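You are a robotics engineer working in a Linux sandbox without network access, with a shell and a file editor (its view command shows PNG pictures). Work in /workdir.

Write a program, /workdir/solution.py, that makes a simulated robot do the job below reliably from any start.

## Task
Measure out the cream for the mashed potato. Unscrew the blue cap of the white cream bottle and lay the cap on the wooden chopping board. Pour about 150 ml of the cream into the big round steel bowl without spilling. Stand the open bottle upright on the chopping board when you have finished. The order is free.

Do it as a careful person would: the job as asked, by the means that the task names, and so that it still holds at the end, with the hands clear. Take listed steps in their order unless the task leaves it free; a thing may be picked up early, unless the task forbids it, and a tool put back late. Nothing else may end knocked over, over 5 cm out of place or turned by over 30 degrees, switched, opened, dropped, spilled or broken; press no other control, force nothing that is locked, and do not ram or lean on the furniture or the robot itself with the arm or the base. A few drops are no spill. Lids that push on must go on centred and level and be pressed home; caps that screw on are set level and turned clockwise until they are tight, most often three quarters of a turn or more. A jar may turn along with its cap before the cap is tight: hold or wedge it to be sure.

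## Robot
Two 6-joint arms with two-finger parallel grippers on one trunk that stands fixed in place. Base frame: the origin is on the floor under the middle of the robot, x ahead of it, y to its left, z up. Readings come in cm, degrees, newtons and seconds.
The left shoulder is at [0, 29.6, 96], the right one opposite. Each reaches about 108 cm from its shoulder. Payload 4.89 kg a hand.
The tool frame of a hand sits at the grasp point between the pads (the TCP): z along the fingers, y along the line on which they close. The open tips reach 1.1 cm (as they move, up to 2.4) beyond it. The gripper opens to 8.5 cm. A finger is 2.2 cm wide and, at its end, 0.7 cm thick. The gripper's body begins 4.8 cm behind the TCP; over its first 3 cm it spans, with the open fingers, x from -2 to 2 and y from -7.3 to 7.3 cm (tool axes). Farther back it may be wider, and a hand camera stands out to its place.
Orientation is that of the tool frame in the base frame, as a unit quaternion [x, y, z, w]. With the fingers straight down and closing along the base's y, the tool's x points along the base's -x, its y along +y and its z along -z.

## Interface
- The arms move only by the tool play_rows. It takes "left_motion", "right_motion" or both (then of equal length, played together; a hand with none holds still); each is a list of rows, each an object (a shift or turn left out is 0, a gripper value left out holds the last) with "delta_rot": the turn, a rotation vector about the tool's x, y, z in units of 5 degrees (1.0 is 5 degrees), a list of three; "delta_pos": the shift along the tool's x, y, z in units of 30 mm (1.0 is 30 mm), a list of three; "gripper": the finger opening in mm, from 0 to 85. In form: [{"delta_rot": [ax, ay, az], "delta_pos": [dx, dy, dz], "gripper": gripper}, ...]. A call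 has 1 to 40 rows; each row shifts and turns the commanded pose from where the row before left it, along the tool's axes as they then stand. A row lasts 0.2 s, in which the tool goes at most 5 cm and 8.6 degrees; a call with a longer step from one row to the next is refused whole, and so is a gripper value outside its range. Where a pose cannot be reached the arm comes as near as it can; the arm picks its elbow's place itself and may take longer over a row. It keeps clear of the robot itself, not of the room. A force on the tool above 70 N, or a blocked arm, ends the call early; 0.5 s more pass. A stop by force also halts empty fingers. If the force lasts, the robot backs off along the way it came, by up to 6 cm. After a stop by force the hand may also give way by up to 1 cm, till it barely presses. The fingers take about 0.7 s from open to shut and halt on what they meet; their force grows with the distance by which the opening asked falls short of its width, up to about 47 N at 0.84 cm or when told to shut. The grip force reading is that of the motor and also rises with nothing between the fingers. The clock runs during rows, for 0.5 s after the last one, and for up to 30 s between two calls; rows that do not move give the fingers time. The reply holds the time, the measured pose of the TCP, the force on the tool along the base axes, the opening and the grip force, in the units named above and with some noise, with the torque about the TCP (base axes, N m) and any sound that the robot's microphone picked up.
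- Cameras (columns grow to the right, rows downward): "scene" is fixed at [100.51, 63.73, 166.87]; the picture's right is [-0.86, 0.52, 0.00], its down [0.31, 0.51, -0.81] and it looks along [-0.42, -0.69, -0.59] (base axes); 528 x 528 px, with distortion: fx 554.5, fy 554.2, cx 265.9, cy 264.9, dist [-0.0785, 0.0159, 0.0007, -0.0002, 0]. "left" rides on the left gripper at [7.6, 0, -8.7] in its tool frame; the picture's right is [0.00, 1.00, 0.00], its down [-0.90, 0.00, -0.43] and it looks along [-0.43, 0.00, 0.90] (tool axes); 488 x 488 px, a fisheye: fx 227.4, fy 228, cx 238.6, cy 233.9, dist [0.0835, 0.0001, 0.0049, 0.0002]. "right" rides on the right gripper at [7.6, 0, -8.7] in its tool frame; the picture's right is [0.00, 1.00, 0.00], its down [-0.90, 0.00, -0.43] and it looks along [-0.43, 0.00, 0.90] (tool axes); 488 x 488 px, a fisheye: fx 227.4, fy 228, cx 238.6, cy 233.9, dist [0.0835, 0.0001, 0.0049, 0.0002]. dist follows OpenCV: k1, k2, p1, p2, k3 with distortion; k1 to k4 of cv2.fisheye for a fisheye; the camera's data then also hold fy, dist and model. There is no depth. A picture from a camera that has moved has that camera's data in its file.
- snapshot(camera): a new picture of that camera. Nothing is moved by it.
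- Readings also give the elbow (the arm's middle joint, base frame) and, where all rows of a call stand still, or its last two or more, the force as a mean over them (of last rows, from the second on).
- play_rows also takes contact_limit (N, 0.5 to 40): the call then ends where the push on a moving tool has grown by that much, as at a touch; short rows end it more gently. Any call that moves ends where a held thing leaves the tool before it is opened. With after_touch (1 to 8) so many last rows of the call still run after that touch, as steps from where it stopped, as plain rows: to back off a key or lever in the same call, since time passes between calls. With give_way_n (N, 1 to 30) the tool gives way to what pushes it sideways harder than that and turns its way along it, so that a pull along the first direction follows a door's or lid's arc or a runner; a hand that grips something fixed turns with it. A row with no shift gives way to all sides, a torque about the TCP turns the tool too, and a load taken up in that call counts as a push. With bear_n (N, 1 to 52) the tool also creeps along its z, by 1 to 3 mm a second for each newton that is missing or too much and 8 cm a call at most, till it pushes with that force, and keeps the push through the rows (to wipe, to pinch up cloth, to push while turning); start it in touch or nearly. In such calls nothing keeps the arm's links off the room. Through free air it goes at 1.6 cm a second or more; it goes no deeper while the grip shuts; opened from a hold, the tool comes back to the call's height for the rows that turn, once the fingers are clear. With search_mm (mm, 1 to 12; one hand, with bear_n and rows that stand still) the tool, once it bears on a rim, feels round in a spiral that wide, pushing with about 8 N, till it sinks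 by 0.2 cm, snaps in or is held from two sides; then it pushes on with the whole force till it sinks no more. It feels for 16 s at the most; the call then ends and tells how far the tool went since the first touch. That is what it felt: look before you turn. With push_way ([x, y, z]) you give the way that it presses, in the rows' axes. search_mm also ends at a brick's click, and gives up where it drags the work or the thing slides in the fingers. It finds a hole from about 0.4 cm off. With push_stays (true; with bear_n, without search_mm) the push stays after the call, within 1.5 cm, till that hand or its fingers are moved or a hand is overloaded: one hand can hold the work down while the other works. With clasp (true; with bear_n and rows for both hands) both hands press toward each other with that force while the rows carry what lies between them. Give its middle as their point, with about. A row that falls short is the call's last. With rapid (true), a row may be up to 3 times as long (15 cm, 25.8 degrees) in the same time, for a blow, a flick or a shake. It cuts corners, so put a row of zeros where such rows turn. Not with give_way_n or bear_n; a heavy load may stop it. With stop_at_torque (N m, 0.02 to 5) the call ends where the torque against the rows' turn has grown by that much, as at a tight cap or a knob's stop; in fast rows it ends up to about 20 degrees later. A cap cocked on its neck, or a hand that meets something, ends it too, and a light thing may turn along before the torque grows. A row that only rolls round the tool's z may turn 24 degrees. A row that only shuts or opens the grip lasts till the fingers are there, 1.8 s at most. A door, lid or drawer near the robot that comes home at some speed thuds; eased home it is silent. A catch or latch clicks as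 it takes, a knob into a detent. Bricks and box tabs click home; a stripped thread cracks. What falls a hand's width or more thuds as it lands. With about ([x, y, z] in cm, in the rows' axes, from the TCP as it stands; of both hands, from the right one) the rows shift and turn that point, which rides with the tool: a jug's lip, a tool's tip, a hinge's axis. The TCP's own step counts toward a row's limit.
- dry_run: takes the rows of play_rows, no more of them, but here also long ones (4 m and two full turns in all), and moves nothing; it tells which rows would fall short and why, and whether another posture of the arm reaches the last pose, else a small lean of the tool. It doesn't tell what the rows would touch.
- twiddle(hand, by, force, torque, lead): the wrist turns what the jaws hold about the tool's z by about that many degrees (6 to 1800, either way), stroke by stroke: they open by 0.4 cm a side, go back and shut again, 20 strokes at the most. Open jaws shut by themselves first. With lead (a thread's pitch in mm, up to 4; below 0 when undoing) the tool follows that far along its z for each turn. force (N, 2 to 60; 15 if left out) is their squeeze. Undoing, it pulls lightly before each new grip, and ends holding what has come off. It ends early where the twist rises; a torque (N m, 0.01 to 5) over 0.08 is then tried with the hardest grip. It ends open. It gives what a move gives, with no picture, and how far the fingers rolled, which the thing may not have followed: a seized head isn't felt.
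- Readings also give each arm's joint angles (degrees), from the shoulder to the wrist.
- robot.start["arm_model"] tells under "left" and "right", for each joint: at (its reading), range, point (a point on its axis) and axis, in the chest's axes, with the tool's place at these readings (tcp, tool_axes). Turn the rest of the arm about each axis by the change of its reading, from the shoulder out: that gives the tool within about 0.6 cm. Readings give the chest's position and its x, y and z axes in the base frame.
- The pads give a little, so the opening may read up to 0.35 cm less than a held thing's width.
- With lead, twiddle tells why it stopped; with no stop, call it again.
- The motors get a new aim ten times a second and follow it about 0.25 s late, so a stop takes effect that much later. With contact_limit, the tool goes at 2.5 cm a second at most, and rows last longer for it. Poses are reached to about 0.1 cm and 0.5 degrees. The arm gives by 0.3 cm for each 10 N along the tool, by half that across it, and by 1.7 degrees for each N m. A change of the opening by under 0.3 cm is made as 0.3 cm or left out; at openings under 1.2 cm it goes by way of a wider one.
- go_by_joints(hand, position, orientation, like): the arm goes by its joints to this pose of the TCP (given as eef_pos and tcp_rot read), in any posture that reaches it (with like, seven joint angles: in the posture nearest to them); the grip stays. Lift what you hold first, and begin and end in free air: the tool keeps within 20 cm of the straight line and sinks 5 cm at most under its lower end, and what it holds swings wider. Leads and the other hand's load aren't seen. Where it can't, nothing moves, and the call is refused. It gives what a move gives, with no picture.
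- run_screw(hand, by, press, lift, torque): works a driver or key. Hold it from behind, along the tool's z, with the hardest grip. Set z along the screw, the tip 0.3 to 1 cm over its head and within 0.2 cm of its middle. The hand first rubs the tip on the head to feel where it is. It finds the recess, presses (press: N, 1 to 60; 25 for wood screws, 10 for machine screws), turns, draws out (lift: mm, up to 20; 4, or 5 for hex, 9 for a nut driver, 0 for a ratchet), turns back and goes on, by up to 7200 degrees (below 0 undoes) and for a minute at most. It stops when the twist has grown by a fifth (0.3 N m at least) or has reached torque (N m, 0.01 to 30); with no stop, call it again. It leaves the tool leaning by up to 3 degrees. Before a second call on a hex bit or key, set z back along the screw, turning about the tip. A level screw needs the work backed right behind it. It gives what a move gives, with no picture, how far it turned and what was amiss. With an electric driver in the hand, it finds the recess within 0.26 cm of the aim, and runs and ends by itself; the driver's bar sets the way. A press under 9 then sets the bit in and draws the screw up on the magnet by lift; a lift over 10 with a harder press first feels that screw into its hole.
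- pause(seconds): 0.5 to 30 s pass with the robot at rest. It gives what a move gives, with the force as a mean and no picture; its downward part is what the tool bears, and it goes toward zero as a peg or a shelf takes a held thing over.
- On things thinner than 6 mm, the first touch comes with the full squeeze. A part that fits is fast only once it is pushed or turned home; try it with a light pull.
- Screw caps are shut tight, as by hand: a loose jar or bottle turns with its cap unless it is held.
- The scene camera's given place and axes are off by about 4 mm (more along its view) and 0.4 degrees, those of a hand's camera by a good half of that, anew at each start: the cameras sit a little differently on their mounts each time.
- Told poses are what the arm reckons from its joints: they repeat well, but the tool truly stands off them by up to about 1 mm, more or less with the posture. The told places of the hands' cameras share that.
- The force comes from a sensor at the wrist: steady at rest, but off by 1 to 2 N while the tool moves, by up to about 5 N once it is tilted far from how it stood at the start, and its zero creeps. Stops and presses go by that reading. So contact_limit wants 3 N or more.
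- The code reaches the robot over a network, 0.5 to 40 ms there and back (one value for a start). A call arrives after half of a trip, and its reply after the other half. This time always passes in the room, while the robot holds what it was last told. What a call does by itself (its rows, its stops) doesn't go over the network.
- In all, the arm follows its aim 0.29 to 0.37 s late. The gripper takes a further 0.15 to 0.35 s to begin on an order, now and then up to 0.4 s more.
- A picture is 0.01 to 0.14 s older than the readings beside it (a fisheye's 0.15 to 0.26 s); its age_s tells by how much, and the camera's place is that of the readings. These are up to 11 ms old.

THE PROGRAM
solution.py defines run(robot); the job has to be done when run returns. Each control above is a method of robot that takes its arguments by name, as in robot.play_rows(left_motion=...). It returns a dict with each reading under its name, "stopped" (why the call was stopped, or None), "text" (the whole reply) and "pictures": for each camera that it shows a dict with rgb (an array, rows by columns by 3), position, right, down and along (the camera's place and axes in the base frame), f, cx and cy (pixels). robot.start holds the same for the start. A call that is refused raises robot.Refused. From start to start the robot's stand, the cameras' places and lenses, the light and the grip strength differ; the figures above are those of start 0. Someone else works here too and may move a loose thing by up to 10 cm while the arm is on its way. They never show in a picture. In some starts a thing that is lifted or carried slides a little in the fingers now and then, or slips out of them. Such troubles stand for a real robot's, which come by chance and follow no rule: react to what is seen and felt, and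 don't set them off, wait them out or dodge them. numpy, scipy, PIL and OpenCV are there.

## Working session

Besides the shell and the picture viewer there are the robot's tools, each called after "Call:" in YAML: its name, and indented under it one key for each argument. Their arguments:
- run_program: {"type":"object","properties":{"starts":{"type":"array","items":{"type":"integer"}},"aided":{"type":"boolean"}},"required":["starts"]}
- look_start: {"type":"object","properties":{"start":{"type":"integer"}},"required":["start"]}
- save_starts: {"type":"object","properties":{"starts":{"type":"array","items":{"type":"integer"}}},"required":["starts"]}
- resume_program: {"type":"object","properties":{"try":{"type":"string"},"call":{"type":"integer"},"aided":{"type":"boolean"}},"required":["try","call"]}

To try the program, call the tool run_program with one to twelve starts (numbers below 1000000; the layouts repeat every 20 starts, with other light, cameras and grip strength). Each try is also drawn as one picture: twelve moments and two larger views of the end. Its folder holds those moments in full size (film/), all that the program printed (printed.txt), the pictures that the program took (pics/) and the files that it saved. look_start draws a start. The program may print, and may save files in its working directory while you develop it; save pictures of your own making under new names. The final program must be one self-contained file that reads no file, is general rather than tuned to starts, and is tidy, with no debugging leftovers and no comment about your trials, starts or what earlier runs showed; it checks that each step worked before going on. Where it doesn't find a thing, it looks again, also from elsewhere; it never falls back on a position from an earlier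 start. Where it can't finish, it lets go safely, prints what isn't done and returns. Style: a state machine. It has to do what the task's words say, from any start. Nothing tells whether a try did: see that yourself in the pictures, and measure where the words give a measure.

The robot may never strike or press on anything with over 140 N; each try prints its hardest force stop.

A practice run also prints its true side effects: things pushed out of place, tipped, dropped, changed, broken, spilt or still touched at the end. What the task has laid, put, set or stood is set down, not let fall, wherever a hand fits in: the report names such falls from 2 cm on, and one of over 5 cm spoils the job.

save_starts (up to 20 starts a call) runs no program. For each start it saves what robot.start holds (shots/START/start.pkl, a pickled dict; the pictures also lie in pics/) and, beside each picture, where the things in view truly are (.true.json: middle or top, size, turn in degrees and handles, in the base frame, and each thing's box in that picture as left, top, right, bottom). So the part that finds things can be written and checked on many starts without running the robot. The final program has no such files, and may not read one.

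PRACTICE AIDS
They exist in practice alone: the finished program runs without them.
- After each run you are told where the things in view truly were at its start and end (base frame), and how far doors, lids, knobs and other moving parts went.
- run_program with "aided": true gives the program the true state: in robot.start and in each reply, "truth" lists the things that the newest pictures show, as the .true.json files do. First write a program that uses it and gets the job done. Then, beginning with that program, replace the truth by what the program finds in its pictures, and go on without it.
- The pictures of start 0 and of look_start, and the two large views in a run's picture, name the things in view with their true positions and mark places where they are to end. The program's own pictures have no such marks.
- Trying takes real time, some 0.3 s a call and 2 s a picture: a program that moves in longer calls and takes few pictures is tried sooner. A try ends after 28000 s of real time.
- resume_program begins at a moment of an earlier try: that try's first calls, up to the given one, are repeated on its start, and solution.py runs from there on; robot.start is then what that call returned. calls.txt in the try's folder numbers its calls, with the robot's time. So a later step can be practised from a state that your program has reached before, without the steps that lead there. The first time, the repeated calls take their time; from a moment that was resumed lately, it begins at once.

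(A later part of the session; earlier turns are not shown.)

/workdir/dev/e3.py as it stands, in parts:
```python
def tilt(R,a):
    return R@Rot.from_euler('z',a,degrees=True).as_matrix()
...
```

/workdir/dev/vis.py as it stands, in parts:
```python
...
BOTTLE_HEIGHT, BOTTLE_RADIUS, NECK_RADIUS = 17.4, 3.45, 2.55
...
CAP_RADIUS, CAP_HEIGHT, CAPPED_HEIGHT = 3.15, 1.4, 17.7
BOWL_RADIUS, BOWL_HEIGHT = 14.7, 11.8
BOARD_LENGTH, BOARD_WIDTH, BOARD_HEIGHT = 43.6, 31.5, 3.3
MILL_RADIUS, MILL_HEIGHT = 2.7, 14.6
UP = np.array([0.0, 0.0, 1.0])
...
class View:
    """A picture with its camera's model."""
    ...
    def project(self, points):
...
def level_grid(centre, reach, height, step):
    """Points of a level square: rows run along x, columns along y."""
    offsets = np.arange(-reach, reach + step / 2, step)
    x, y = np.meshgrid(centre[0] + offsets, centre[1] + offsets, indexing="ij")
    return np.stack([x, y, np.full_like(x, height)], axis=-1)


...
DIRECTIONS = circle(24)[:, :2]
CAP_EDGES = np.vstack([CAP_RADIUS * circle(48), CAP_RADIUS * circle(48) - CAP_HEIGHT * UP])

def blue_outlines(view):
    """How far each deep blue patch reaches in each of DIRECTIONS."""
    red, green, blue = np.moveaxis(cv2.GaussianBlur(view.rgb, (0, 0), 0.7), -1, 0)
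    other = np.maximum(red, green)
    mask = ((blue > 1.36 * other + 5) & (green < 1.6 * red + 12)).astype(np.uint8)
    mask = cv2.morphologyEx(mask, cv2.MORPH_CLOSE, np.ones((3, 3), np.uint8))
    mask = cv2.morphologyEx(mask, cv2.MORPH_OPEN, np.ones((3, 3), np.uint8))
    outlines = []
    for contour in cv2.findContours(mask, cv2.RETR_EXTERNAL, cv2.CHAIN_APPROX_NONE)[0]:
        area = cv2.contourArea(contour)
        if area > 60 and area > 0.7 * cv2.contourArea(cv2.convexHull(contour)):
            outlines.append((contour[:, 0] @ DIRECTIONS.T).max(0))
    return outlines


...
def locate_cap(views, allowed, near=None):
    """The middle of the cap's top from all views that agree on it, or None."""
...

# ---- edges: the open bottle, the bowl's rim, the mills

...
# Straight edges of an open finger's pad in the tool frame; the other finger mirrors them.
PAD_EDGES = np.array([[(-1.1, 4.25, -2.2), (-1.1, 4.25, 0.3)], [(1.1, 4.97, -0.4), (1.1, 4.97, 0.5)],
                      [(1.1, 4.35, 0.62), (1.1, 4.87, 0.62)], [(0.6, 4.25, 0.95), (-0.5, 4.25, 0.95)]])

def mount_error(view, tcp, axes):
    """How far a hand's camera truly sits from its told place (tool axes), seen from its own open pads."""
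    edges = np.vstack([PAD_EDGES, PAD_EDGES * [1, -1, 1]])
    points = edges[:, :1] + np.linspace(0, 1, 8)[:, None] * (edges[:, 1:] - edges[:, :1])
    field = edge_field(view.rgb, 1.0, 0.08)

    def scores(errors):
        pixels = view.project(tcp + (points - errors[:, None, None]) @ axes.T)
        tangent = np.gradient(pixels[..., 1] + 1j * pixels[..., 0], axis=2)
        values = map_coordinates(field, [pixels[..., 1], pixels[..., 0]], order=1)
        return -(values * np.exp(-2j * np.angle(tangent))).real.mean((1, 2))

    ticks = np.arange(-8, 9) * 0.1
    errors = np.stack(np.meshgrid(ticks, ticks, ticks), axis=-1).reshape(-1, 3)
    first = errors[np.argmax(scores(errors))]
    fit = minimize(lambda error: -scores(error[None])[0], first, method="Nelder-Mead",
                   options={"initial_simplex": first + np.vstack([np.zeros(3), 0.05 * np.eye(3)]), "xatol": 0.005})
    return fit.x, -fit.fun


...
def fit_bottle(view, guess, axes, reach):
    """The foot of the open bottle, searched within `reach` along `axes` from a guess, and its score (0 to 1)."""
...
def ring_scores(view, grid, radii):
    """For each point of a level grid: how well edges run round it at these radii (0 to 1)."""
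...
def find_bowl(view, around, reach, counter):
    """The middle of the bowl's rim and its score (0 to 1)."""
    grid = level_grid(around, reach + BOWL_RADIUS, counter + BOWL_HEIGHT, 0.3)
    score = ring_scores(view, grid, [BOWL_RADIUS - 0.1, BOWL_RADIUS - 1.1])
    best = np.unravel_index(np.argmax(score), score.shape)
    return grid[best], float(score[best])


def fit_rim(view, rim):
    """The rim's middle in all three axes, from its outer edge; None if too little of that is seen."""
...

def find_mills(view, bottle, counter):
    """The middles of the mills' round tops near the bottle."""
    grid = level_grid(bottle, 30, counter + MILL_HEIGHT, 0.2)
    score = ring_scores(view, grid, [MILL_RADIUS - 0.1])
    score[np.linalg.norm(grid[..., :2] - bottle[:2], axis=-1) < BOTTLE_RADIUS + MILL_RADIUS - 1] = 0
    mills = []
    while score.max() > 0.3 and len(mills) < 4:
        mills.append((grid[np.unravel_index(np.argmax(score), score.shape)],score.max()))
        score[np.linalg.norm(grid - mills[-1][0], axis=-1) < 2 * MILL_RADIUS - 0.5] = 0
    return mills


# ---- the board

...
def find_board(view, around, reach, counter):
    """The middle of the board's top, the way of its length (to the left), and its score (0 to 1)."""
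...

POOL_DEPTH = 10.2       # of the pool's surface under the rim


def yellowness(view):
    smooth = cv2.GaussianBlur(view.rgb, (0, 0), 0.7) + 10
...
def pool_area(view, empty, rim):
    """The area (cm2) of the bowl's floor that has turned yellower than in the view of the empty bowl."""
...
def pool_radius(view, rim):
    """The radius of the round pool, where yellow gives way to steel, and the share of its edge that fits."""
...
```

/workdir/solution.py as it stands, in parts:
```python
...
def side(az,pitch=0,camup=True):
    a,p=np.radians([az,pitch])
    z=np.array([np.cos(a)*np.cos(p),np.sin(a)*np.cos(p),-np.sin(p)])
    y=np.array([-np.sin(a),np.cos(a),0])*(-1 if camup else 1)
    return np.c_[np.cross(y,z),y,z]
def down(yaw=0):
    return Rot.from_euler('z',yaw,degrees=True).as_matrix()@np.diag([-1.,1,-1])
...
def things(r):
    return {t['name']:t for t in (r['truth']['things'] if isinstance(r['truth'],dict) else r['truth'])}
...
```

View /workdir/view/m.png

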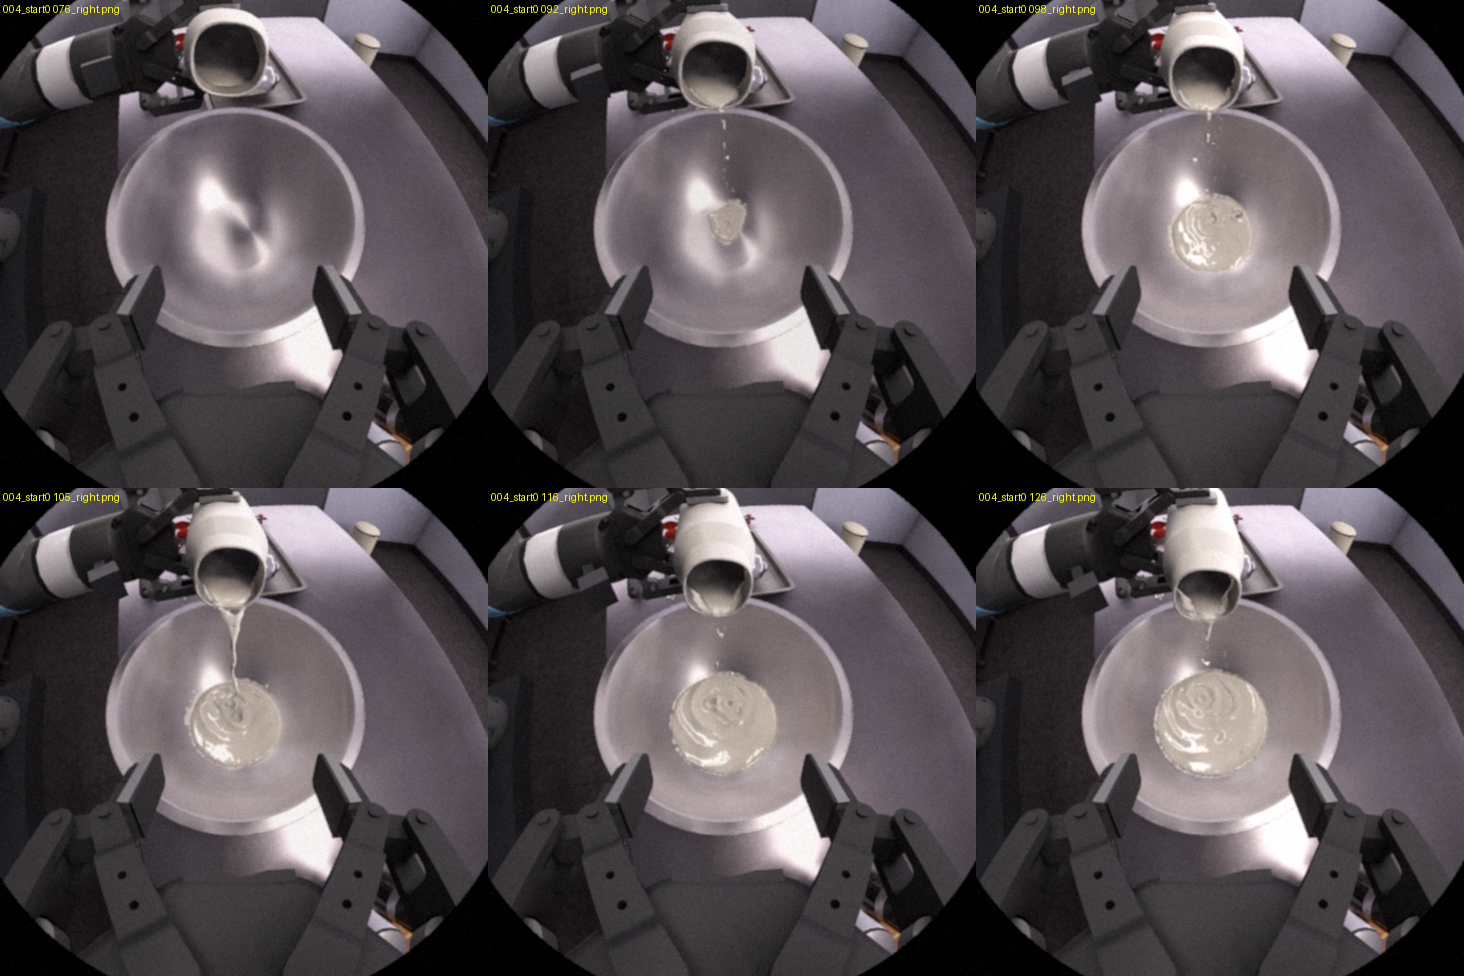

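```bash
cd /workdir && df -h . | tail -1 && cp dev/vis.py dev/vis_old.py && python - <<'E'
s=open('dev/vis.py').read()
a=s.index("PAD_EDGES = np.array("); b=s.index("def mount_error")
s=s[:a]+'''PAD_EDGES = np.array([[(-1.12, 4.3, -2.04), (-1.12, 4.3, 0.46)], [(1.08, 5.2, -0.24), (1.08, 4.84, 0.66)],
                      [(1.08, 4.35, 0.8), (1.08, 4.87, 0.78)], [(0.58, 4.28, 1.11), (-0.52, 4.28, 1.11)]])


'''+s[b:]
a=s.index("def find_mills"); b=s.index("# ---- the board")
s=s[:a]+'''def find_mills(view, bottle, counter):
    """The middles of the mills' round tops near the bottle."""
    grid = level_grid(bottle, 30, counter + MILL_HEIGHT, 0.2)
    score = ring_scores(view, grid, [MILL_RADIUS - 0.1])
    score[np.linalg.norm(grid[..., :2] - bottle[:2], axis=-1) < BOTTLE_RADIUS + MILL_RADIUS - 1] = 0
    mills = []
    while score.max() > 0.6 and len(mills) < 4:
        mills.append(grid[np.unravel_index(np.argmax(score), score.shape)])
        score[np.linalg.norm(grid - mills[-1], axis=-1) < 2 * MILL_RADIUS - 0.5] = 0
    return mills


'''+s[b:]
s=s.replace('''def blue_outlines(view):
    """How far each deep blue patch reaches in each of DIRECTIONS."""
    red, green, blue = np.moveaxis(cv2.GaussianBlur(view.rgb, (0, 0), 0.7), -1, 0)
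    other = np.maximum(red, green)
    mask = ((blue > 1.36 * other + 5) & (green < 1.6 * red + 12)).astype(np.uint8)
    mask = cv2.morphologyEx(mask, cv2.MORPH_CLOSE, np.ones((3, 3), np.uint8))
''','''def deep_blue(view):
    red, green, blue = np.moveaxis(cv2.GaussianBlur(view.rgb, (0, 0), 0.7), -1, 0)
    return ((blue > 1.36 * np.maximum(red, green) + 5) & (green < 1.6 * red + 12)).astype(np.uint8)


def blue_outlines(view):
    """How far each deep blue patch reaches in each of DIRECTIONS."""
    mask = cv2.morphologyEx(deep_blue(view), cv2.MORPH_CLOSE, np.ones((3, 3), np.uint8))
''')
s=s.replace('''# ---- edges: the open bottle''','''def cap_share(view, top):
    """How much of the outline of a cap at `top` is filled with its blue."""
    outline = np.zeros(view.rgb.shape[:2], np.uint8)
    cv2.fillConvexPoly(outline, cv2.convexHull(view.project(top + CAP_EDGES).astype(np.int32)), 1)
    return (outline & deep_blue(view)).sum() / max(outline.sum(), 1)


# ---- edges: the open bottle''')
s=s.replace('''POOL_DEPTH = 10.2       # of the pool's surface under the rim
''','''POOL_DEPTH = 10.2       # of the pool's surface under the rim
POOL_RADII = (4.0, 6.2, 7.2, 7.7, 8.08, 8.32, 8.55, 9.5)
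POOL_VOLUMES = (10, 40, 85, 115, 145, 175, 200, 330)      # ml that the bowl holds at these radii
''')
open('dev/vis.py','w').write(s)
E
cat > dev/job.py <<'E'


# ---- moving

OPEN, SHUT = 85, 0
TIP_REACH = 1.8         # of the finger tips beyond the TCP while they hold the cap
# Discs (x, y, z in the tool frame, radius) that cover a hand and its way in, seen from above.
SIDE_DISCS = np.array([(0, y, z, 1.2) for y in (-4.5, 4.5) for z in (0.5, -2)]
                      + [(0, y, z, 2.3) for y in (-5, 5) for z in range(-5, -24, -3)]
                      + [(0, 0, z, 6) for z in range(-14, -40, -4)], float)
DOWN_DISCS = np.array([(0, -5.3, 0, 2), (0, 5.3, 0, 2), (0, 0, 0, 4.5), (7.6, 0, 0, 2.5)], float)


class Trouble(Exception):
    """The job can't be carried on."""


class Slip(Exception):
    """A held thing has left the fingers."""


def side_axes(azimuth, pitch=0.0):
    """The tool's axes (columns) when it points along this azimuth, pitched down, with its camera on top."""
    a, p = np.radians([azimuth, pitch])
    along = np.array([np.cos(a) * np.cos(p), np.sin(a) * np.cos(p), -np.sin(p)])
    closing = np.array([np.sin(a), -np.cos(a), 0.0])
    return np.c_[np.cross(closing, along), closing, along]


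def down_axes(yaw=0.0, lean=0.0):
    """The tool's axes when it points down, leaning ahead, with its camera toward the robot at yaw 0."""
    return side_axes(180 + yaw, 90 + lean)


def at_height(point, height):
    return np.array([point[0], point[1], height])


def level_distance(a, b):
    return np.linalg.norm((a - b)[..., :2], axis=-1)


def clearance(tcp, axes, discs, obstacles):
    """The least gap between a hand's discs and upright round obstacles (middle, radius)."""
    points = tcp + discs[:, :3] @ axes.T
    return min((level_distance(points, middle) - discs[:, 3] - radius).min() for middle, radius in obstacles)


class Arms:
    """The robot's two hands and its cameras. A pose is (TCP, axes); a path is a list of poses."""

    def __init__(self, robot):
        self.robot = robot
        self.reading = robot.start
        self.carrying = set()
        self.unsettled = set()
        self.mount_errors = {"left": [], "right": []}
        for hand in self.mount_errors:
            self.view(hand, robot.start["pictures"][hand])

    def call(self, name, **arguments):
        self.reading = getattr(self.robot, name)(**arguments)
        return self.reading["stopped"]

    def pose(self, hand):
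        return (np.array(self.reading[hand + "_eef_pos"]),
                Rotation.from_quat(self.reading[hand + "_tcp_rot"]).as_matrix())

    def width(self, hand):
        return self.reading[hand + "_width"]

    def holds(self, hand):
        return 4.0 < self.width(hand) < 8.0 and self.reading[hand + "_finger_force"] > 8

    def rows(self, hand, path, step, turn):
        """Rows that ease from pose to pose, by at most `step` cm and `turn` degrees each."""
        tcp, axes = self.pose(hand)
        rows = []
        for goal, goal_axes in path:
            shift = goal - tcp
            rotation = Rotation.from_matrix(axes.T @ goal_axes).as_rotvec(degrees=True)
            count = max(1, int(np.ceil(1.5 * max(np.linalg.norm(shift) / step, np.linalg.norm(rotation) / turn))))
            time = np.linspace(0, 1, count + 1)
            for share in np.diff(time ** 2 * (3 - 2 * time)):
                rows.append({"delta_pos": (share * shift @ axes / 3).tolist(),
                             "delta_rot": (share * rotation / 5).tolist()})
                axes = axes @ Rotation.from_rotvec(share * rotation, degrees=True).as_matrix()
            tcp = goal
        return rows

    def move(self, hand, path, step=4.8, turn=8.4, **options):
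        """Follow a path; returns why the hand was stopped on it, or None."""
        rows = self.rows(hand, path, step, turn)
        self.unsettled.add(hand)
        stopped = None
        while rows and not stopped:
            stopped = self.call("play_rows", **{hand + "_motion": rows[:40]}, **options)
            rows = rows[40:]
        if hand in self.carrying and not self.holds(hand):
            self.carrying.discard(hand)
            raise Slip(f"the {hand} hand has lost what it held")
        return stopped

    def go(self, hand, path, within=1.5, **pace):
        """Follow a path through free air to its end."""
        stopped = self.move(hand, path, **pace)
        if stopped and hand in self.carrying:
            self.pause(0.5)
            self.move(hand, [self.pose(hand)])
            raise Slip(f"the {hand} hand was stopped with its load: {stopped}")
        if stopped or np.linalg.norm(self.pose(hand)[0] - path[-1][0]) > within:
            raise Trouble(f"the {hand} hand did not arrive: {stopped or 'out of reach'}")

    def reaches(self, hand, path):
        reply = self.robot.dry_run(**{hand + "_motion": self.rows(hand, path, 20, 30)})
        return hand + " hand would fall short" not in reply

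    def touch_down(self, hand, expected):
        """Lower the hand gently till it bears on something; `expected` is the TCP's likely height then."""
        for _ in range(3):
            tcp, axes = self.pose(hand)
            if not self.move(hand, [(at_height(tcp, expected - 4.5), axes)], step=0.6, contact_limit=4):
                raise Trouble(f"the {hand} hand found nothing under it")
            if self.pose(hand)[0][2] < expected + 1.0:
                break

    def grasp(self, hand):
        self.call("play_rows", **{hand + "_motion": [{"gripper": SHUT}]})
        if self.holds(hand):
            self.carrying.add(hand)
        return self.holds(hand)

    def release(self, hand):
        self.carrying.discard(hand)
        for _ in range(2):
            if self.width(hand) < 8.3:
                self.call("play_rows", **{hand + "_motion": [{"gripper": OPEN}]})

    def pause(self, seconds):
        self.call("pause", seconds=seconds)
        self.unsettled.clear()

    def look(self, *cameras):
        if self.unsettled.intersection(cameras):
            self.pause(0.5)
        return [self.view(name, self.robot.snapshot(camera=name)["pictures"][name]) for name in cameras]

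    def view(self, camera, picture):
        """A picture as a view; a hand camera's place is put right by the sight of its own open fingers."""
        view = View(picture)
        if camera in self.mount_errors:
            tcp, axes = self.pose(camera)
            errors = self.mount_errors[camera]
            if len(errors) < 5 and self.width(camera) > 8.4:
                errors.append(mount_error(view, tcp, axes)[0])
            if errors:
                view.position += axes @ np.median(errors, axis=0)
        return view


# ---- the job

TARGET = 150.0          # ml
TOLERANCE = 12.0        # ml short of the target that need no topping up
AFTERFLOW = 15.0        # ml that still land once the bottle is told to tip back
ML_PER_DEGREE = 14.0
FIRST_TILT, LAST_TILT = 50.0, 100.0
GRIP_HEIGHT = 8.0       # of the left fingers over the bottle's foot
SLIDE_LIMIT = 1.5       # cm that the bottle may slide before it is taken anew
POUR_AZIMUTH, WATCH_AZIMUTH = -10.0, 75.0
LEFT_SHOULDER = np.array([0.0, 29.6, 96.0])
LEFT_LOOKOUT = (np.array([40.0, 14.0, 128.0]), down_axes())
# The left hand level, its wrist turned over so that the camera rides on top.
LEFT_READY = (np.array([48.0, 8.0, 122.0]), side_axes(-15))
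LEFT_READY_JOINTS = [27, 10, 0, 90, 80, -90, 0]
RIGHT_LOOKOUTS = [(np.array(place, float), down_axes(0, lean))
                  for place, lean in (((58, -34, 130), 0), ((66, -20, 132), 10), ((50, -50, 126), 15))]
MOST_VISITS = 6         # to any one state


class Job:
    """A state machine: each state is a method that returns the next one."""

    def __init__(self, robot):
        self.robot = robot
        self.arms = Arms(robot)
        self.counter = None         # the height of the work top
        self.rim = None             # the middle of the bowl's rim
        self.board = None           # the middle of the board's top and the way of its length
        self.mills = []
        self.foot = None            # where the bottle last stood
        self.hold = None            # the bottle's foot in the left tool's frame
        self.lifted = False
        self.tilt = 0.0
        self.steepest = FIRST_TILT
        self.empty_bowl = None      # the view that the first cream is told from
        self.millilitres = 0.0
        self.capped = True
        self.poured = False
        self.cap_laid = False
        self.bottle_stood = False

    def run(self):
        visits = Counter()
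        state = self.survey
        try:
            while state is not None:
                visits[state.__name__] += state != self.plan
                if visits[state.__name__] > MOST_VISITS:
                    raise Trouble(f"the step '{state.__name__}' keeps failing")
                try:
                    state = state()
                except Slip as slip:
                    print(slip)
                    state = self.plan
        except (Trouble, self.robot.Refused) as trouble:
            print("Giving up:", trouble)
            self.let_go()
        self.report()

    def report(self):
        steps = {"unscrew the cap": not self.capped, "lay the cap on the board": self.cap_laid,
                 "pour about 150 ml": abs(self.millilitres - TARGET) < 0.2 * TARGET,
                 "stand the open bottle on the board": self.bottle_stood and not self.capped}
        missing = [step for step, done in steps.items() if not done]
        print("Not done: " + "; ".join(missing) + "." if missing else "All done.",
              f"The bowl holds about {self.millilitres:.0f} ml.")

    # -- finding things

    def search(self, name, spot, views=None):
        """What `spot` finds in the pictures; while it finds nothing, the right hand looks from elsewhere."""
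        found = spot(views or self.arms.look("right", "scene"))
        for lookout in RIGHT_LOOKOUTS:
            if found is None:
                self.withdraw_right(lookout)
                found = spot(self.arms.look("right", "left", "scene"))
        if found is None:
            raise Trouble(f"{name} is not to be seen")
        return found

    def spot_cap(self, views):
        low, high = (70, 130) if self.counter is None else (self.counter - 3, self.counter + 40)
        return locate_cap(views, lambda top: 35 < top[0] < 110 and abs(top[1]) < 75 and low < top[2] < high, self.foot)

    def spot_bowl(self, views):
        rim, score = max((find_bowl(view, self.foot, 70, self.counter) for view in views), key=lambda found: found[1])
        return rim if score > 0.42 else None

    def spot_board(self, views):
        *board, score = max((find_board(view, self.foot, 45, self.counter) for view in views),
                            key=lambda found: found[2])
        return board if score > 0.55 else None

    def spot_bottle(self, views):
        """The foot of the standing bottle: by its cap, or by its outline in the left hand's picture."""
        if self.capped:
            top = self.spot_cap(views)
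            return None if top is None else top - CAPPED_HEIGHT * UP
        for reach in (2.5, 12.0):
            foot, score = fit_bottle(self.arms.look("left")[0], self.foot, np.eye(3), (reach, reach, 0.5))
            if score > 0.5:
                return foot
        return None

    def on_board(self, point, margin=0.0):
        middle, along = self.board
        offset = point - middle
        return (abs(offset @ along) < BOARD_LENGTH / 2 - margin
                and abs(offset @ np.cross(along, UP)) < BOARD_WIDTH / 2 - margin)

    def board_spots(self, *offsets):
        middle, along = self.board
        along = along if along[1] > 0 else -along
        return [middle + left * along + ahead * np.cross(along, UP) for left, ahead in offsets]

    def obstacles(self):
        return [(self.rim, BOWL_RADIUS)] + [(mill, MILL_RADIUS) for mill in self.mills]

    def side_approach(self, foot):
        """The left tool's axes for a bottle at `foot`: about in line with the shoulder, clear of other things."""
        way = foot - LEFT_SHOULDER
        natural = np.degrees(np.arctan2(way[1], way[0])) + 10
        azimuth = max(natural + np.arange(-10, 41, 5), key=lambda angle: -0.02 * abs(angle - natural)
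                      + min(1.5, clearance(foot, side_axes(angle), SIDE_DISCS, self.obstacles())))
        return side_axes(azimuth)

    # -- small deeds

    def withdraw_right(self, lookout=RIGHT_LOOKOUTS[0]):
        """Draw the right hand back along its fingers, and on to a lookout with its wrist unwound."""
        tcp, axes = self.arms.pose("right")
        if self.counter is not None and tcp[2] < self.counter + 28:
            self.arms.go("right", [(tcp + (self.counter + 28 - tcp[2]) / axes[2, 2] * axes[:, 2], axes)], within=5)
        self.arms.go("right", self.unwinding(lookout), within=5)

    def unwinding(self, pose):
        """A path for the right hand to a pose with the fingers down that undoes the wrist's turns."""
        joints = self.arms.reading["right_joint angles"]
        yaw = joints[0] - joints[-1]
        if abs(yaw) < 140:
            return [pose]
        return [((self.arms.pose("right")[0] + pose[0]) / 2, down_axes(yaw / 2)), pose]

    def look_down_on(self, top):
        self.arms.go("right", self.unwinding((top + [-4, -4, 17], down_axes(0, 10))), within=8)

    def carry_height(self):
        """The left TCP's height at which the bottle passes over the bowl and the mills."""
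        return self.counter + MILL_HEIGHT + 2 - self.hold[0]

    def bottle_slid(self):
        """See where the upright bottle now hangs in the fingers; True if it has slid too far."""
        view = self.arms.look("left")[0]
        tcp, axes = self.arms.pose("left")
        if self.capped:
            top = self.spot_cap([view])
            if top is not None:
                self.hold[0] = top[2] - CAPPED_HEIGHT - tcp[2]
        else:
            foot, score = fit_bottle(view, tcp + axes @ self.hold - 2 * UP, axes.T, (4.0, 0.3, 1.0))
            if score > 0.5:
                self.hold = (foot - tcp) @ axes
        return -self.hold[0] > GRIP_HEIGHT + SLIDE_LIMIT

    def set_bottle_down(self, foot, axes):
        """Stand the upright bottle on `foot` by touch, let go and draw the hand back."""
        arms = self.arms
        goal = foot - axes @ self.hold
        height = arms.pose("left")[0][2]
        arms.go("left", [(at_height(goal, height), axes), (at_height(goal, min(height, goal[2] + 3)), axes)],
                step=3, turn=5)
        arms.touch_down("left", goal[2])
        tcp, axes = arms.pose("left")
        self.foot, self.lifted = tcp + axes @ self.hold, False
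        arms.release("left")
        arms.go("left", [(tcp - 13 * axes[:, 2] + 0.3 * UP, axes)], step=3)

    def set_cap_down(self):
        arms = self.arms
        spots = self.board_spots((-8, -2), (0, -2), (8, -2))
        spot = next((spot for spot in spots if level_distance(spot, self.foot) > 13), spots[0])
        tcp, axes = arms.pose("right")
        height = max(tcp[2], self.counter + MILL_HEIGHT + 6, self.foot[2] + BOTTLE_HEIGHT + 4)
        arms.go("right", [(at_height(tcp, height), axes)])
        arms.go("right", self.unwinding((at_height(spot, height), down_axes())))
        arms.go("right", [(spot + (TIP_REACH + 3) * UP, down_axes())])
        arms.touch_down("right", spot[2] + TIP_REACH)
        arms.release("right")

    def pour_pose(self, tilt):
        """The left hand's pose that keeps the bottle's lip near the bowl's middle at this tilt."""
        upright = side_axes(POUR_AZIMUTH)
        axes = upright @ Rotation.from_euler("z", tilt, degrees=True).as_matrix()
        lip = axes @ (self.hold + [BOTTLE_HEIGHT, NECK_RADIUS, 0])
        hang = -(axes @ (self.hold + [0, BOTTLE_RADIUS, 0]))[2]
        return at_height(self.rim - 2.5 * upright[:, 1] - lip, self.counter + BOWL_HEIGHT + max(hang + 3, 9.7)), axes

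    def tilt_to(self, tilt, turn=6.0):
        legs = max(1, int(np.ceil(abs(tilt - self.tilt) / 30)))
        path = [self.pour_pose(angle) for angle in np.linspace(self.tilt, tilt, legs + 1)[1:]]
        self.tilt = tilt
        self.arms.go("left", path, step=3, turn=turn)

    def gauge(self):
        """The ml in the bowl from the width of the pool in the right hand's picture; None if the bowl has moved."""
        view = self.arms.look("right")[0]
        if fit_rim(view, self.rim) is None:
            return None
        if self.empty_bowl is None:
            self.empty_bowl = view
        if self.millilitres < 40:
            area = pool_area(view, self.empty_bowl, self.rim)
            if area < 55:
                return 0.3 * area
        return float(np.interp(pool_radius(view, self.rim)[0], POOL_RADII, POOL_VOLUMES))

    def let_go(self):
        """Set down whatever is held and draw the hands clear, as far as that goes."""
        arms = self.arms

        def free_right():
            if arms.holds("right"):
                self.set_cap_down()
            arms.release("right")
            self.withdraw_right()

        def free_left():
            if arms.holds("left") and self.lifted:
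                if self.tilt:
                    self.tilt_to(0)
                self.set_bottle_down(self.foot, self.side_approach(self.foot))
            arms.release("left")
            if self.hold is not None:
                self.clear_left()

        for deed in (free_right, free_left):
            try:
                deed()
            except (Trouble, Slip, self.robot.Refused) as trouble:
                print("Could not let go:", trouble)

    def clear_left(self):
        """Back the open left hand away from the bottle and raise it."""
        tcp, axes = self.arms.pose("left")
        back = tcp - max(0.0, 13 - (self.foot - tcp) @ axes[:, 2]) * axes[:, 2]
        self.arms.go("left", [(back, axes), (at_height(back, max(back[2], self.counter + 22)), axes)], within=5)

    # -- states

    def survey(self):
        """Find the bottle, the bowl and the board, and bring the left hand level."""
        arms = self.arms
        for hand, lookout in (("right", RIGHT_LOOKOUTS[0]), ("left", LEFT_LOOKOUT)):
            arms.release(hand)
            arms.go(hand, [lookout], within=5)
        views = arms.look("right", "left", "scene")
        self.look_down_on(self.search("the bottle's blue cap", self.spot_cap, views))
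        self.foot = self.search("the bottle", self.spot_bottle)
        self.counter = self.foot[2]
        self.rim = self.search("the steel bowl", self.spot_bowl, views)
        self.board = self.search("the chopping board", self.spot_board, views)
        arms.call("go_by_joints", hand="left", position=LEFT_READY[0].tolist(), like=LEFT_READY_JOINTS,
                  orientation=Rotation.from_matrix(LEFT_READY[1]).as_quat().tolist())
        if np.linalg.norm(arms.pose("left")[0] - LEFT_READY[0]) > 3:
            raise Trouble("the left hand did not come level")
        return self.plan

    def plan(self):
        """Choose the next state from what is held and what is done."""
        if "right" in self.arms.carrying:
            return self.lay_cap
        if "left" not in self.arms.carrying:
            if self.lifted:
                return self.recover_bottle
            return self.check if self.poured and self.bottle_stood else self.take_bottle
        if self.capped and not self.lifted:
            return self.unscrew
        if self.arms.width("right") < 8.3:
            self.arms.release("right")
        if not self.lifted:
            return self.lift_bottle
        return self.stand_bottle if self.poured or self.capped else self.aim

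    def take_bottle(self):
        """Bring the left hand round the bottle, looking again at each stage of the way in, and grip it."""
        arms = self.arms
        self.bottle_stood = False
        if self.capped:
            self.look_down_on(self.foot + CAPPED_HEIGHT * UP)
        views = arms.look("right", "scene")
        self.rim = self.search("the steel bowl", self.spot_bowl, views)
        self.mills = [mill for view in views for mill in find_mills(view, self.foot, self.counter)]
        axes = self.side_approach(self.foot)
        stages = [(13, 0), (7, 0), (0, 0)]
        if arms.pose("left")[0][2] > self.foot[2] + 15:
            stages.insert(0, (18, 10))
        for back, up in stages:
            arms.go("left", [(self.foot + (GRIP_HEIGHT + up) * UP - back * axes[:, 2], axes)], step=3.5, within=1 + up)
            views = arms.look("right", "left", "scene") if self.capped else arms.look("left")
            aimed, self.foot = self.foot, self.search("the bottle", self.spot_bottle, views)
            if level_distance(self.foot, aimed) > 1 + back / 7:
                self.clear_left()
                return self.take_bottle
        if not self.on_board(self.foot):
            self.counter = self.foot[2]
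        tcp, axes = arms.pose("left")
        self.hold = (self.foot - tcp) @ axes * [1, 0, 1]
        if not arms.grasp("left") or arms.width("left") < 2 * BOTTLE_RADIUS - 0.6:
            arms.release("left")
            self.clear_left()
        return self.plan

    def unscrew(self):
        """Turn the cap off with the right hand while the left holds the bottle, and lift it away."""
        arms = self.arms
        arms.release("right")
        top = self.foot + CAPPED_HEIGHT * UP
        if not arms.reaches("right", [(top + 6 * UP, down_axes())]):
            self.withdraw_right()
            return self.lift_bottle
        arms.go("right", self.unwinding((top + 6 * UP, down_axes())))
        seen = locate_cap(arms.look("right", "left"), lambda point: np.linalg.norm(point - top) < 5)
        if seen is None:
            self.look_down_on(top)
            seen = self.search("the cap", self.spot_cap, arms.look("right", "left", "scene"))
        if np.linalg.norm(seen - top) > 3:
            raise Trouble("the cap is not where the bottle is")
        arms.go("right", [(seen + 3 * UP, down_axes())])
        if arms.move("right", [(seen - 0.2 * UP, down_axes())], step=0.8, contact_limit=6):
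            self.look_down_on(top)
            return self.unscrew
        for force in (40, 60):
            if not arms.holds("right"):
                arms.call("twiddle", hand="right", by=-720, force=force, torque=2.5, lead=-3)
        tcp, axes = arms.pose("right")
        if arms.holds("right") and arms.move("right", [(tcp + 1.5 * UP, axes)], step=0.6, contact_limit=10):
            arms.move("right", [(tcp, axes)], step=0.6)
            arms.release("right")
        if not arms.holds("right"):
            arms.release("right")
        arms.go("right", [(tcp + 6 * UP, axes)], step=2)
        self.capped = cap_share(arms.look("left")[0], top) > 0.2
        if arms.holds("right") and not self.capped:
            arms.carrying.add("right")
        return self.plan

    def lay_cap(self):
        """Lay the held cap on the board."""
        self.board = self.search("the chopping board", self.spot_board)
        self.set_cap_down()
        self.withdraw_right()
        cap = self.spot_cap(self.arms.look("right", "scene"))
        self.cap_laid = cap is not None and self.on_board(cap, CAP_RADIUS)
        return self.plan

    def lift_bottle(self):
        """Raise the bottle in two stages; if it slides in the fingers, stand it back to take it anew."""
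        arms = self.arms
        self.withdraw_right()
        tcp, axes = arms.pose("left")
        self.lifted = True
        for goal in (tcp + 2.5 * UP, at_height(tcp - 3 * axes[:, 2], self.carry_height())):
            arms.go("left", [(goal, axes)], step=2)
            if self.bottle_slid():
                self.set_bottle_down(self.foot, axes)
                break
        return self.plan

    def recover_bottle(self):
        """The bottle has left the fingers: open them and back off, to look for it where it came down."""
        arms = self.arms
        if self.tilt:
            raise Trouble("the bottle fell while it was tilted")
        below = arms.pose("left")[0]
        self.foot = at_height(below, self.counter + BOARD_HEIGHT * self.on_board(below))
        self.lifted = False
        arms.release("left")
        self.clear_left()
        return self.take_bottle

    def aim(self):
        """Bring the upright bottle over the bowl, and the right hand's camera to where it sees into it."""
        arms = self.arms
        if self.tilt:
            self.tilt_to(0)
        self.withdraw_right()
        self.rim = self.search("the steel bowl", self.spot_bowl)
        tcp, axes = self.pour_pose(0)
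        arms.go("left", [(at_height(tcp, self.carry_height()), axes)], step=3, turn=5)
        if self.bottle_slid() and -self.hold[0] > GRIP_HEIGHT + 2 * SLIDE_LIMIT:
            arms.go("left", [(at_height(tcp, self.carry_height()), axes)], step=2)
            self.set_bottle_down(self.foot, self.side_approach(self.foot))
            return self.plan
        way = side_axes(WATCH_AZIMUTH)[:, 2]
        arms.go("right", [(self.rim - 30 * way + 17 * UP, side_axes(WATCH_AZIMUTH, 60)),
                          (self.rim - 11 * way + 10.5 * UP, side_axes(WATCH_AZIMUTH, 45))], within=10)
        view = arms.look("right")[0]
        rim = fit_rim(view, find_bowl(view, self.rim, 12, self.counter)[0])
        if rim is None or np.linalg.norm(rim - self.rim) > 4:
            return self.aim
        self.rim, self.empty_bowl = rim, None
        return self.pour

    def pour(self):
        """Tip the bottle in steps that shrink as the pool nears its mark, then tip it back to stop the flow."""
        self.tilt_to(self.steepest)
        while True:
            level = self.gauge()
            if level is not None:
                self.millilitres = level
            if level is None or level >= TARGET - AFTERFLOW or self.tilt >= LAST_TILT:
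                break
            self.tilt_to(self.tilt + np.clip(0.28 * (TARGET - level) / ML_PER_DEGREE, 0.5, 2.5))
        self.steepest = self.tilt
        self.tilt_to(self.tilt - 16, turn=8.4)
        return self.aim if level is None else self.measure

    def measure(self):
        """Gauge the pool at rest, and top it up if it is short."""
        levels = []
        for seconds in (1.5, 0.5, 0.5):
            self.arms.pause(seconds)
            levels.append(self.gauge())
        if None in levels:
            return self.aim
        self.millilitres = float(np.median(levels))
        if self.millilitres < TARGET - TOLERANCE and self.steepest < LAST_TILT:
            return self.pour
        self.poured = True
        return self.plan

    def stand_bottle(self):
        """Stand the bottle on a free spot of the board."""
        arms = self.arms
        if self.tilt:
            self.tilt_to(0)
        self.withdraw_right()
        self.bottle_slid()
        tcp, axes = arms.pose("left")
        arms.go("left", [(at_height(tcp, self.carry_height()), axes)], step=2)
        views = arms.look("right", "scene")
        self.board = self.search("the chopping board", self.spot_board, views)
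        cap = None if self.capped else self.spot_cap(views)
        arms.go("right", [RIGHT_LOOKOUTS[-1]], within=5)
        for spot in self.board_spots((8, -3), (12, -7), (12, 3), (2, -7), (0, 3)):
            axes = self.side_approach(spot)
            goal = spot - axes @ self.hold
            path = [(at_height(goal, self.carry_height()), axes), (goal, axes)]
            if (cap is None or level_distance(cap, spot) > 9) and arms.reaches("left", path):
                arms.go("left", path[:1], step=3, turn=5)
                self.bottle_slid()
                self.set_bottle_down(spot, axes)
                self.bottle_stood = True
                return self.plan
        raise Trouble("no free spot of the board is in reach")

    def check(self):
        """See that bottle and cap are on the board; else go back for them."""
        self.bottle_stood = False
        self.foot = self.search("the standing bottle", self.spot_bottle)
        self.clear_left()
        self.withdraw_right()
        views = self.arms.look("right", "scene")
        self.board = self.search("the chopping board", self.spot_board, views)
        self.bottle_stood = self.on_board(self.foot, BOTTLE_RADIUS)
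        if not self.bottle_stood:
            return self.plan
        self.cap_laid = self.on_board(self.search("the cap", self.spot_cap, views), CAP_RADIUS)
        return None if self.cap_laid else self.fetch_cap

    def fetch_cap(self):
        """Pick the cap up from where it fell."""
        arms = self.arms
        arms.release("right")
        self.look_down_on(at_height(self.search("the cap", self.spot_cap), self.counter + 12))
        cap = self.search("the cap", self.spot_cap)
        obstacles = self.obstacles() + [(self.foot, BOTTLE_RADIUS)]
        gap, axes = max(((min(2.0, clearance(cap, down_axes(yaw), DOWN_DISCS, obstacles)) - 0.002 * abs(yaw),
                          down_axes(yaw)) for yaw in range(-90, 91, 15)), key=lambda choice: choice[0])
        if gap < 0:
            raise Trouble("the cap lies where the hand doesn't fit")
        arms.go("right", [(at_height(cap, self.counter + 24), axes), (cap + 7 * UP, axes)])
        cap = self.search("the cap", self.spot_cap, arms.look("right"))
        arms.go("right", [(cap + 3 * UP, axes)])
        arms.touch_down("right", cap[2] - 0.3)
        arms.go("right", [(arms.pose("right")[0] + 0.9 * UP, axes)])
        if not arms.grasp("right"):
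            arms.release("right")
            self.withdraw_right()
        return self.plan


def run(robot):
    Job(robot).run()
E
cat > dev/head.py <<'E'
"""Unscrew the cream bottle, pour about 150 ml into the steel bowl, and leave cap and bottle on the board.

The left hand holds the bottle from the side. The right hand works the cap, and its camera gauges
the cream by the width of the pool in the bowl. Lengths are in cm and angles in degrees, in the base frame.
"""
from collections import Counter

E
cat > dev/hooks.py <<'E'


# ======== dev hooks
import pickle, time, traceback
np.set_printoptions(precision=2, suppress=True, linewidth=200)
LOG = []; TXT = open('trace.txt', 'w'); TRUTH = {}; SHORT = []
def note(*a):
    print(*a, file=TXT); TXT.flush()
class Spy:
    def __init__(s, r):
        s.r = r; s.start = r.start; s.Refused = r.Refused; s.n = 0; s.t = 0; s.eat(r.start)
    def eat(s, rep):
        for t in rep.get('truth') or []:
            p = np.array(t.get('centre', t.get('top'))); n = t['name']
            if n in TRUTH and np.linalg.norm(TRUTH[n][0] - p) > 0.25 and 'foil' not in n: note('      TRUE', n, TRUTH[n][0], '->', p, 'tilt', t.get('tilt'))
            TRUTH[n] = (p, t)
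    def __getattr__(s, name):
        def f(**k):
            rep = getattr(s.r, name)(**k); s.n += 1; s.t = rep.get('time', s.t)
            LOG.append((name, k, {kk: (v if kk != 'pictures' else {c: {a: b for a, b in p.items() if a != 'rgb'} for c, p in v.items()}) for kk, v in rep.items()}))
            h = k.get('hand') or ('left' if 'left_motion' in k else 'right' if 'right_motion' in k else None)
            if name == 'dry_run': note(f'  {s.n} dry_run', rep['text'][:200])
            elif h: note(f'  {s.n} {s.t} {name} {h}', rep[h + '_eef_pos'], 'w', rep[h + '_width'], rep[h + '_finger_force'], 'F', rep[h + '_contact_force'], rep['stopped'] or '')
            else: note(f'  {s.n} {s.t} {name}', *k.values())
            s.eat(rep)
            return rep
        return f
def traced(fn, name, fmt=lambda r: r):
    def g(*a, **k):
        t = time.process_time(); r = fn(*a, **k); note('    >', name, fmt(r), f'({time.process_time() - t:.2f}s)'); return r
    return g
for _n in ('locate_cap', 'fit_bottle', 'find_bowl', 'fit_rim', 'find_mills', 'find_board', 'pool_area', 'pool_radius', 'mount_error', 'cap_share'):
    globals()[_n] = traced(globals()[_n], _n)
class DevJob(Job):
    weights = []
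    def gauge(s):
        v = Job.gauge(s); note('    GAUGE', s.robot.n, s.robot.t, round(s.tilt, 1), v); return v
    def weigh(s):
        a = s.arms; out = []
        for i in range(2):
            tcp, axes = a.pose('left')
            a.move('left', [(tcp + 0.45 * UP, axes)], step=0.3); a.pause(0.5); a.pause(1.5); f1 = a.reading['left_mean force'][2]
            a.release('left'); a.pause(1.5); f2 = a.reading['left_mean force'][2]; out.append(round(f2 - f1, 2))
            a.move('left', [(tcp, axes)], step=0.3); a.grasp('left')
        s.weights.append(out); note('WEIGH', out)
    def aim(s):
        if WEIGH and not s.weights:
            a = s.arms; top, axes = a.pose('left'); goal = s.foot - axes @ s.hold
            a.go('left', [(goal + 2 * UP, axes)], step=3); a.touch_down('left', goal[2]); s.weigh()
            s.lifted = False
            return s.plan
        return Job.aim(s)
    def stand_bottle(s):
        if WEIGH and s.poured:
            td = s.arms.touch_down
            def both(h, e): td(h, e); s.weigh()
            s.arms.touch_down = both
            try: return Job.stand_bottle(s)
            finally: del s.arms.touch_down
        return Job.stand_bottle(s)
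def _state(name):
    fn = getattr(DevJob, name)
    def g(s):
        note('STATE', name, s.robot.n, s.robot.t, time.strftime('%H:%M:%S')); SHORT.append(name); return fn(s)
    g.__name__ = name; setattr(DevJob, name, g)
for _n in 'survey take_bottle unscrew lay_cap lift_bottle recover_bottle aim pour measure stand_bottle check fetch_cap'.split(): _state(_n)
def run(robot):
    global TARGET
    spy = Spy(robot)
    if SPREAD: TARGET = SPREAD[int(round(robot.start['left_eef_pos'][0] * 100)) % len(SPREAD)]
    job = DevJob(spy)
    try: job.run()
    except Exception: print(traceback.format_exc()[-700:]); note(traceback.format_exc())
    print(' '.join(SHORT), '| t', spy.t, 'target', TARGET, 'tilt', round(job.steepest, 1), 'weights', job.weights)
    note('END', job.millilitres, job.weights)
    pickle.dump(LOG, open('log.pkl', 'wb'))
E
cat > dev/build.py <<'E'
"""build.py [dev WEIGH SPREAD [extra.py]] : writes solution.py"""
import sys
s=open('dev/head.py').read()+open('dev/vis.py').read()+open('dev/job.py').read()
open('dev/final.py','w').write(s)
if len(sys.argv)>1:
    s+=f"\n\nWEIGH={sys.argv[2]}; SPREAD={sys.argv[3]}\n"+open('dev/hooks.py').read()
    for f in sys.argv[4:]: s+="\n"+open(f).read()
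open('solution.py','w').write(s)
compile(s,'solution.py','exec')
E
python dev/build.py dev 1 "[125,140,150,160,175]" && python -m pyflakes dev/final.py 2>&1 | head; python - <<'E'
import pickle
L=pickle.load(open('/workdir/runs/002_start0/log.pkl','rb'))
for n,k,r in L:
    if n=='twiddle': print({a:b for a,b in r.items() if a not in('pictures','truth')})
E
```

```text
/dev/vda        252G  1.7G   80G   3% /
python3.13: No module named pyflakes
{'stopped': 'it has come off its thread and is still held', 'text': 'time: 56.3\nleft_eef_pos: [65.84, -8.44, 96.98]\nleft_tcp_rot: [0.701, -0.09, 0.701, 0.091]\nleft_contact_force: [0.1, 0.2, 3.5]\nleft_torque: [0.12, 0.47, -0.07]\nleft_width: 6.81\nleft_finger_force: 43.5\nleft_joint angles: [37.1, 35.3, 0.0, 91.9, 37.1, -112.3, 0.1]\nleft_elbow: [25.21, 26.7, 130.7]\nright_eef_pos: [65.8, -8.4, 108.48]\nright_tcp_rot: [0.996, -0.089, -0.001, 0.0]\nright_contact_force: [0.0, 0.2, -0.3]\nright_torque: [-0.03, -0.01, 0.0]\nright_width: 6.28\nright_finger_force: 46.0\nright_joint angles: [18.0, 25.3, 0.0, 67.3, 92.5, 89.9, -151.8]\nright_elbow: [22.99, -35.69, 134.39]\nchest position: [-0.0, 0.0, 96.0]\nchest axes: [[1.0, 0.0, 0.0], [0.0, 1.0, 0.0], [0.0, 0.0, 1.0]]\nfingers rolled: -350.0\nstrokes: 3\nstopped: it has come off its thread and is still held', 'time': 56.3, 'left_eef_pos': [65.84, -8.44, 96.98], 'left_tcp_rot': [0.701, -0.09, 0.701, 0.091], 'left_contact_force': [0.1, 0.2, 3.5], 'left_torque': [0.12, 0.47, -0.07], 'left_width': 6.81, 'left_finger_force': 43.5, 'left_joint angles': [37.1, 35.3, 0.0, 91.9, 37.1, -112.3, 0.1], 'left_elbow': [25.21, 26.7, 130.7], 'right_eef_pos': [65.8, -8.4, 108.48], 'right_tcp_rot': [0.996, -0.089, -0.001, 0.0], 'right_contact_force': [0.0, 0.2, -0.3], 'right_torque': [-0.03, -0.01, 0.0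], 'right_width': 6.28, 'right_finger_force': 46.0, 'right_joint angles': [18.0, 25.3, 0.0, 67.3, 92.5, 89.9, -151.8], 'right_elbow': [22.99, -35.69, 134.39], 'chest position': [-0.0, 0.0, 96.0], 'chest axes': [[1.0, 0.0, 0.0], [0.0, 1.0, 0.0], [0.0, 0.0, 1.0]], 'fingers rolled': -350.0, 'strokes': 3}
```

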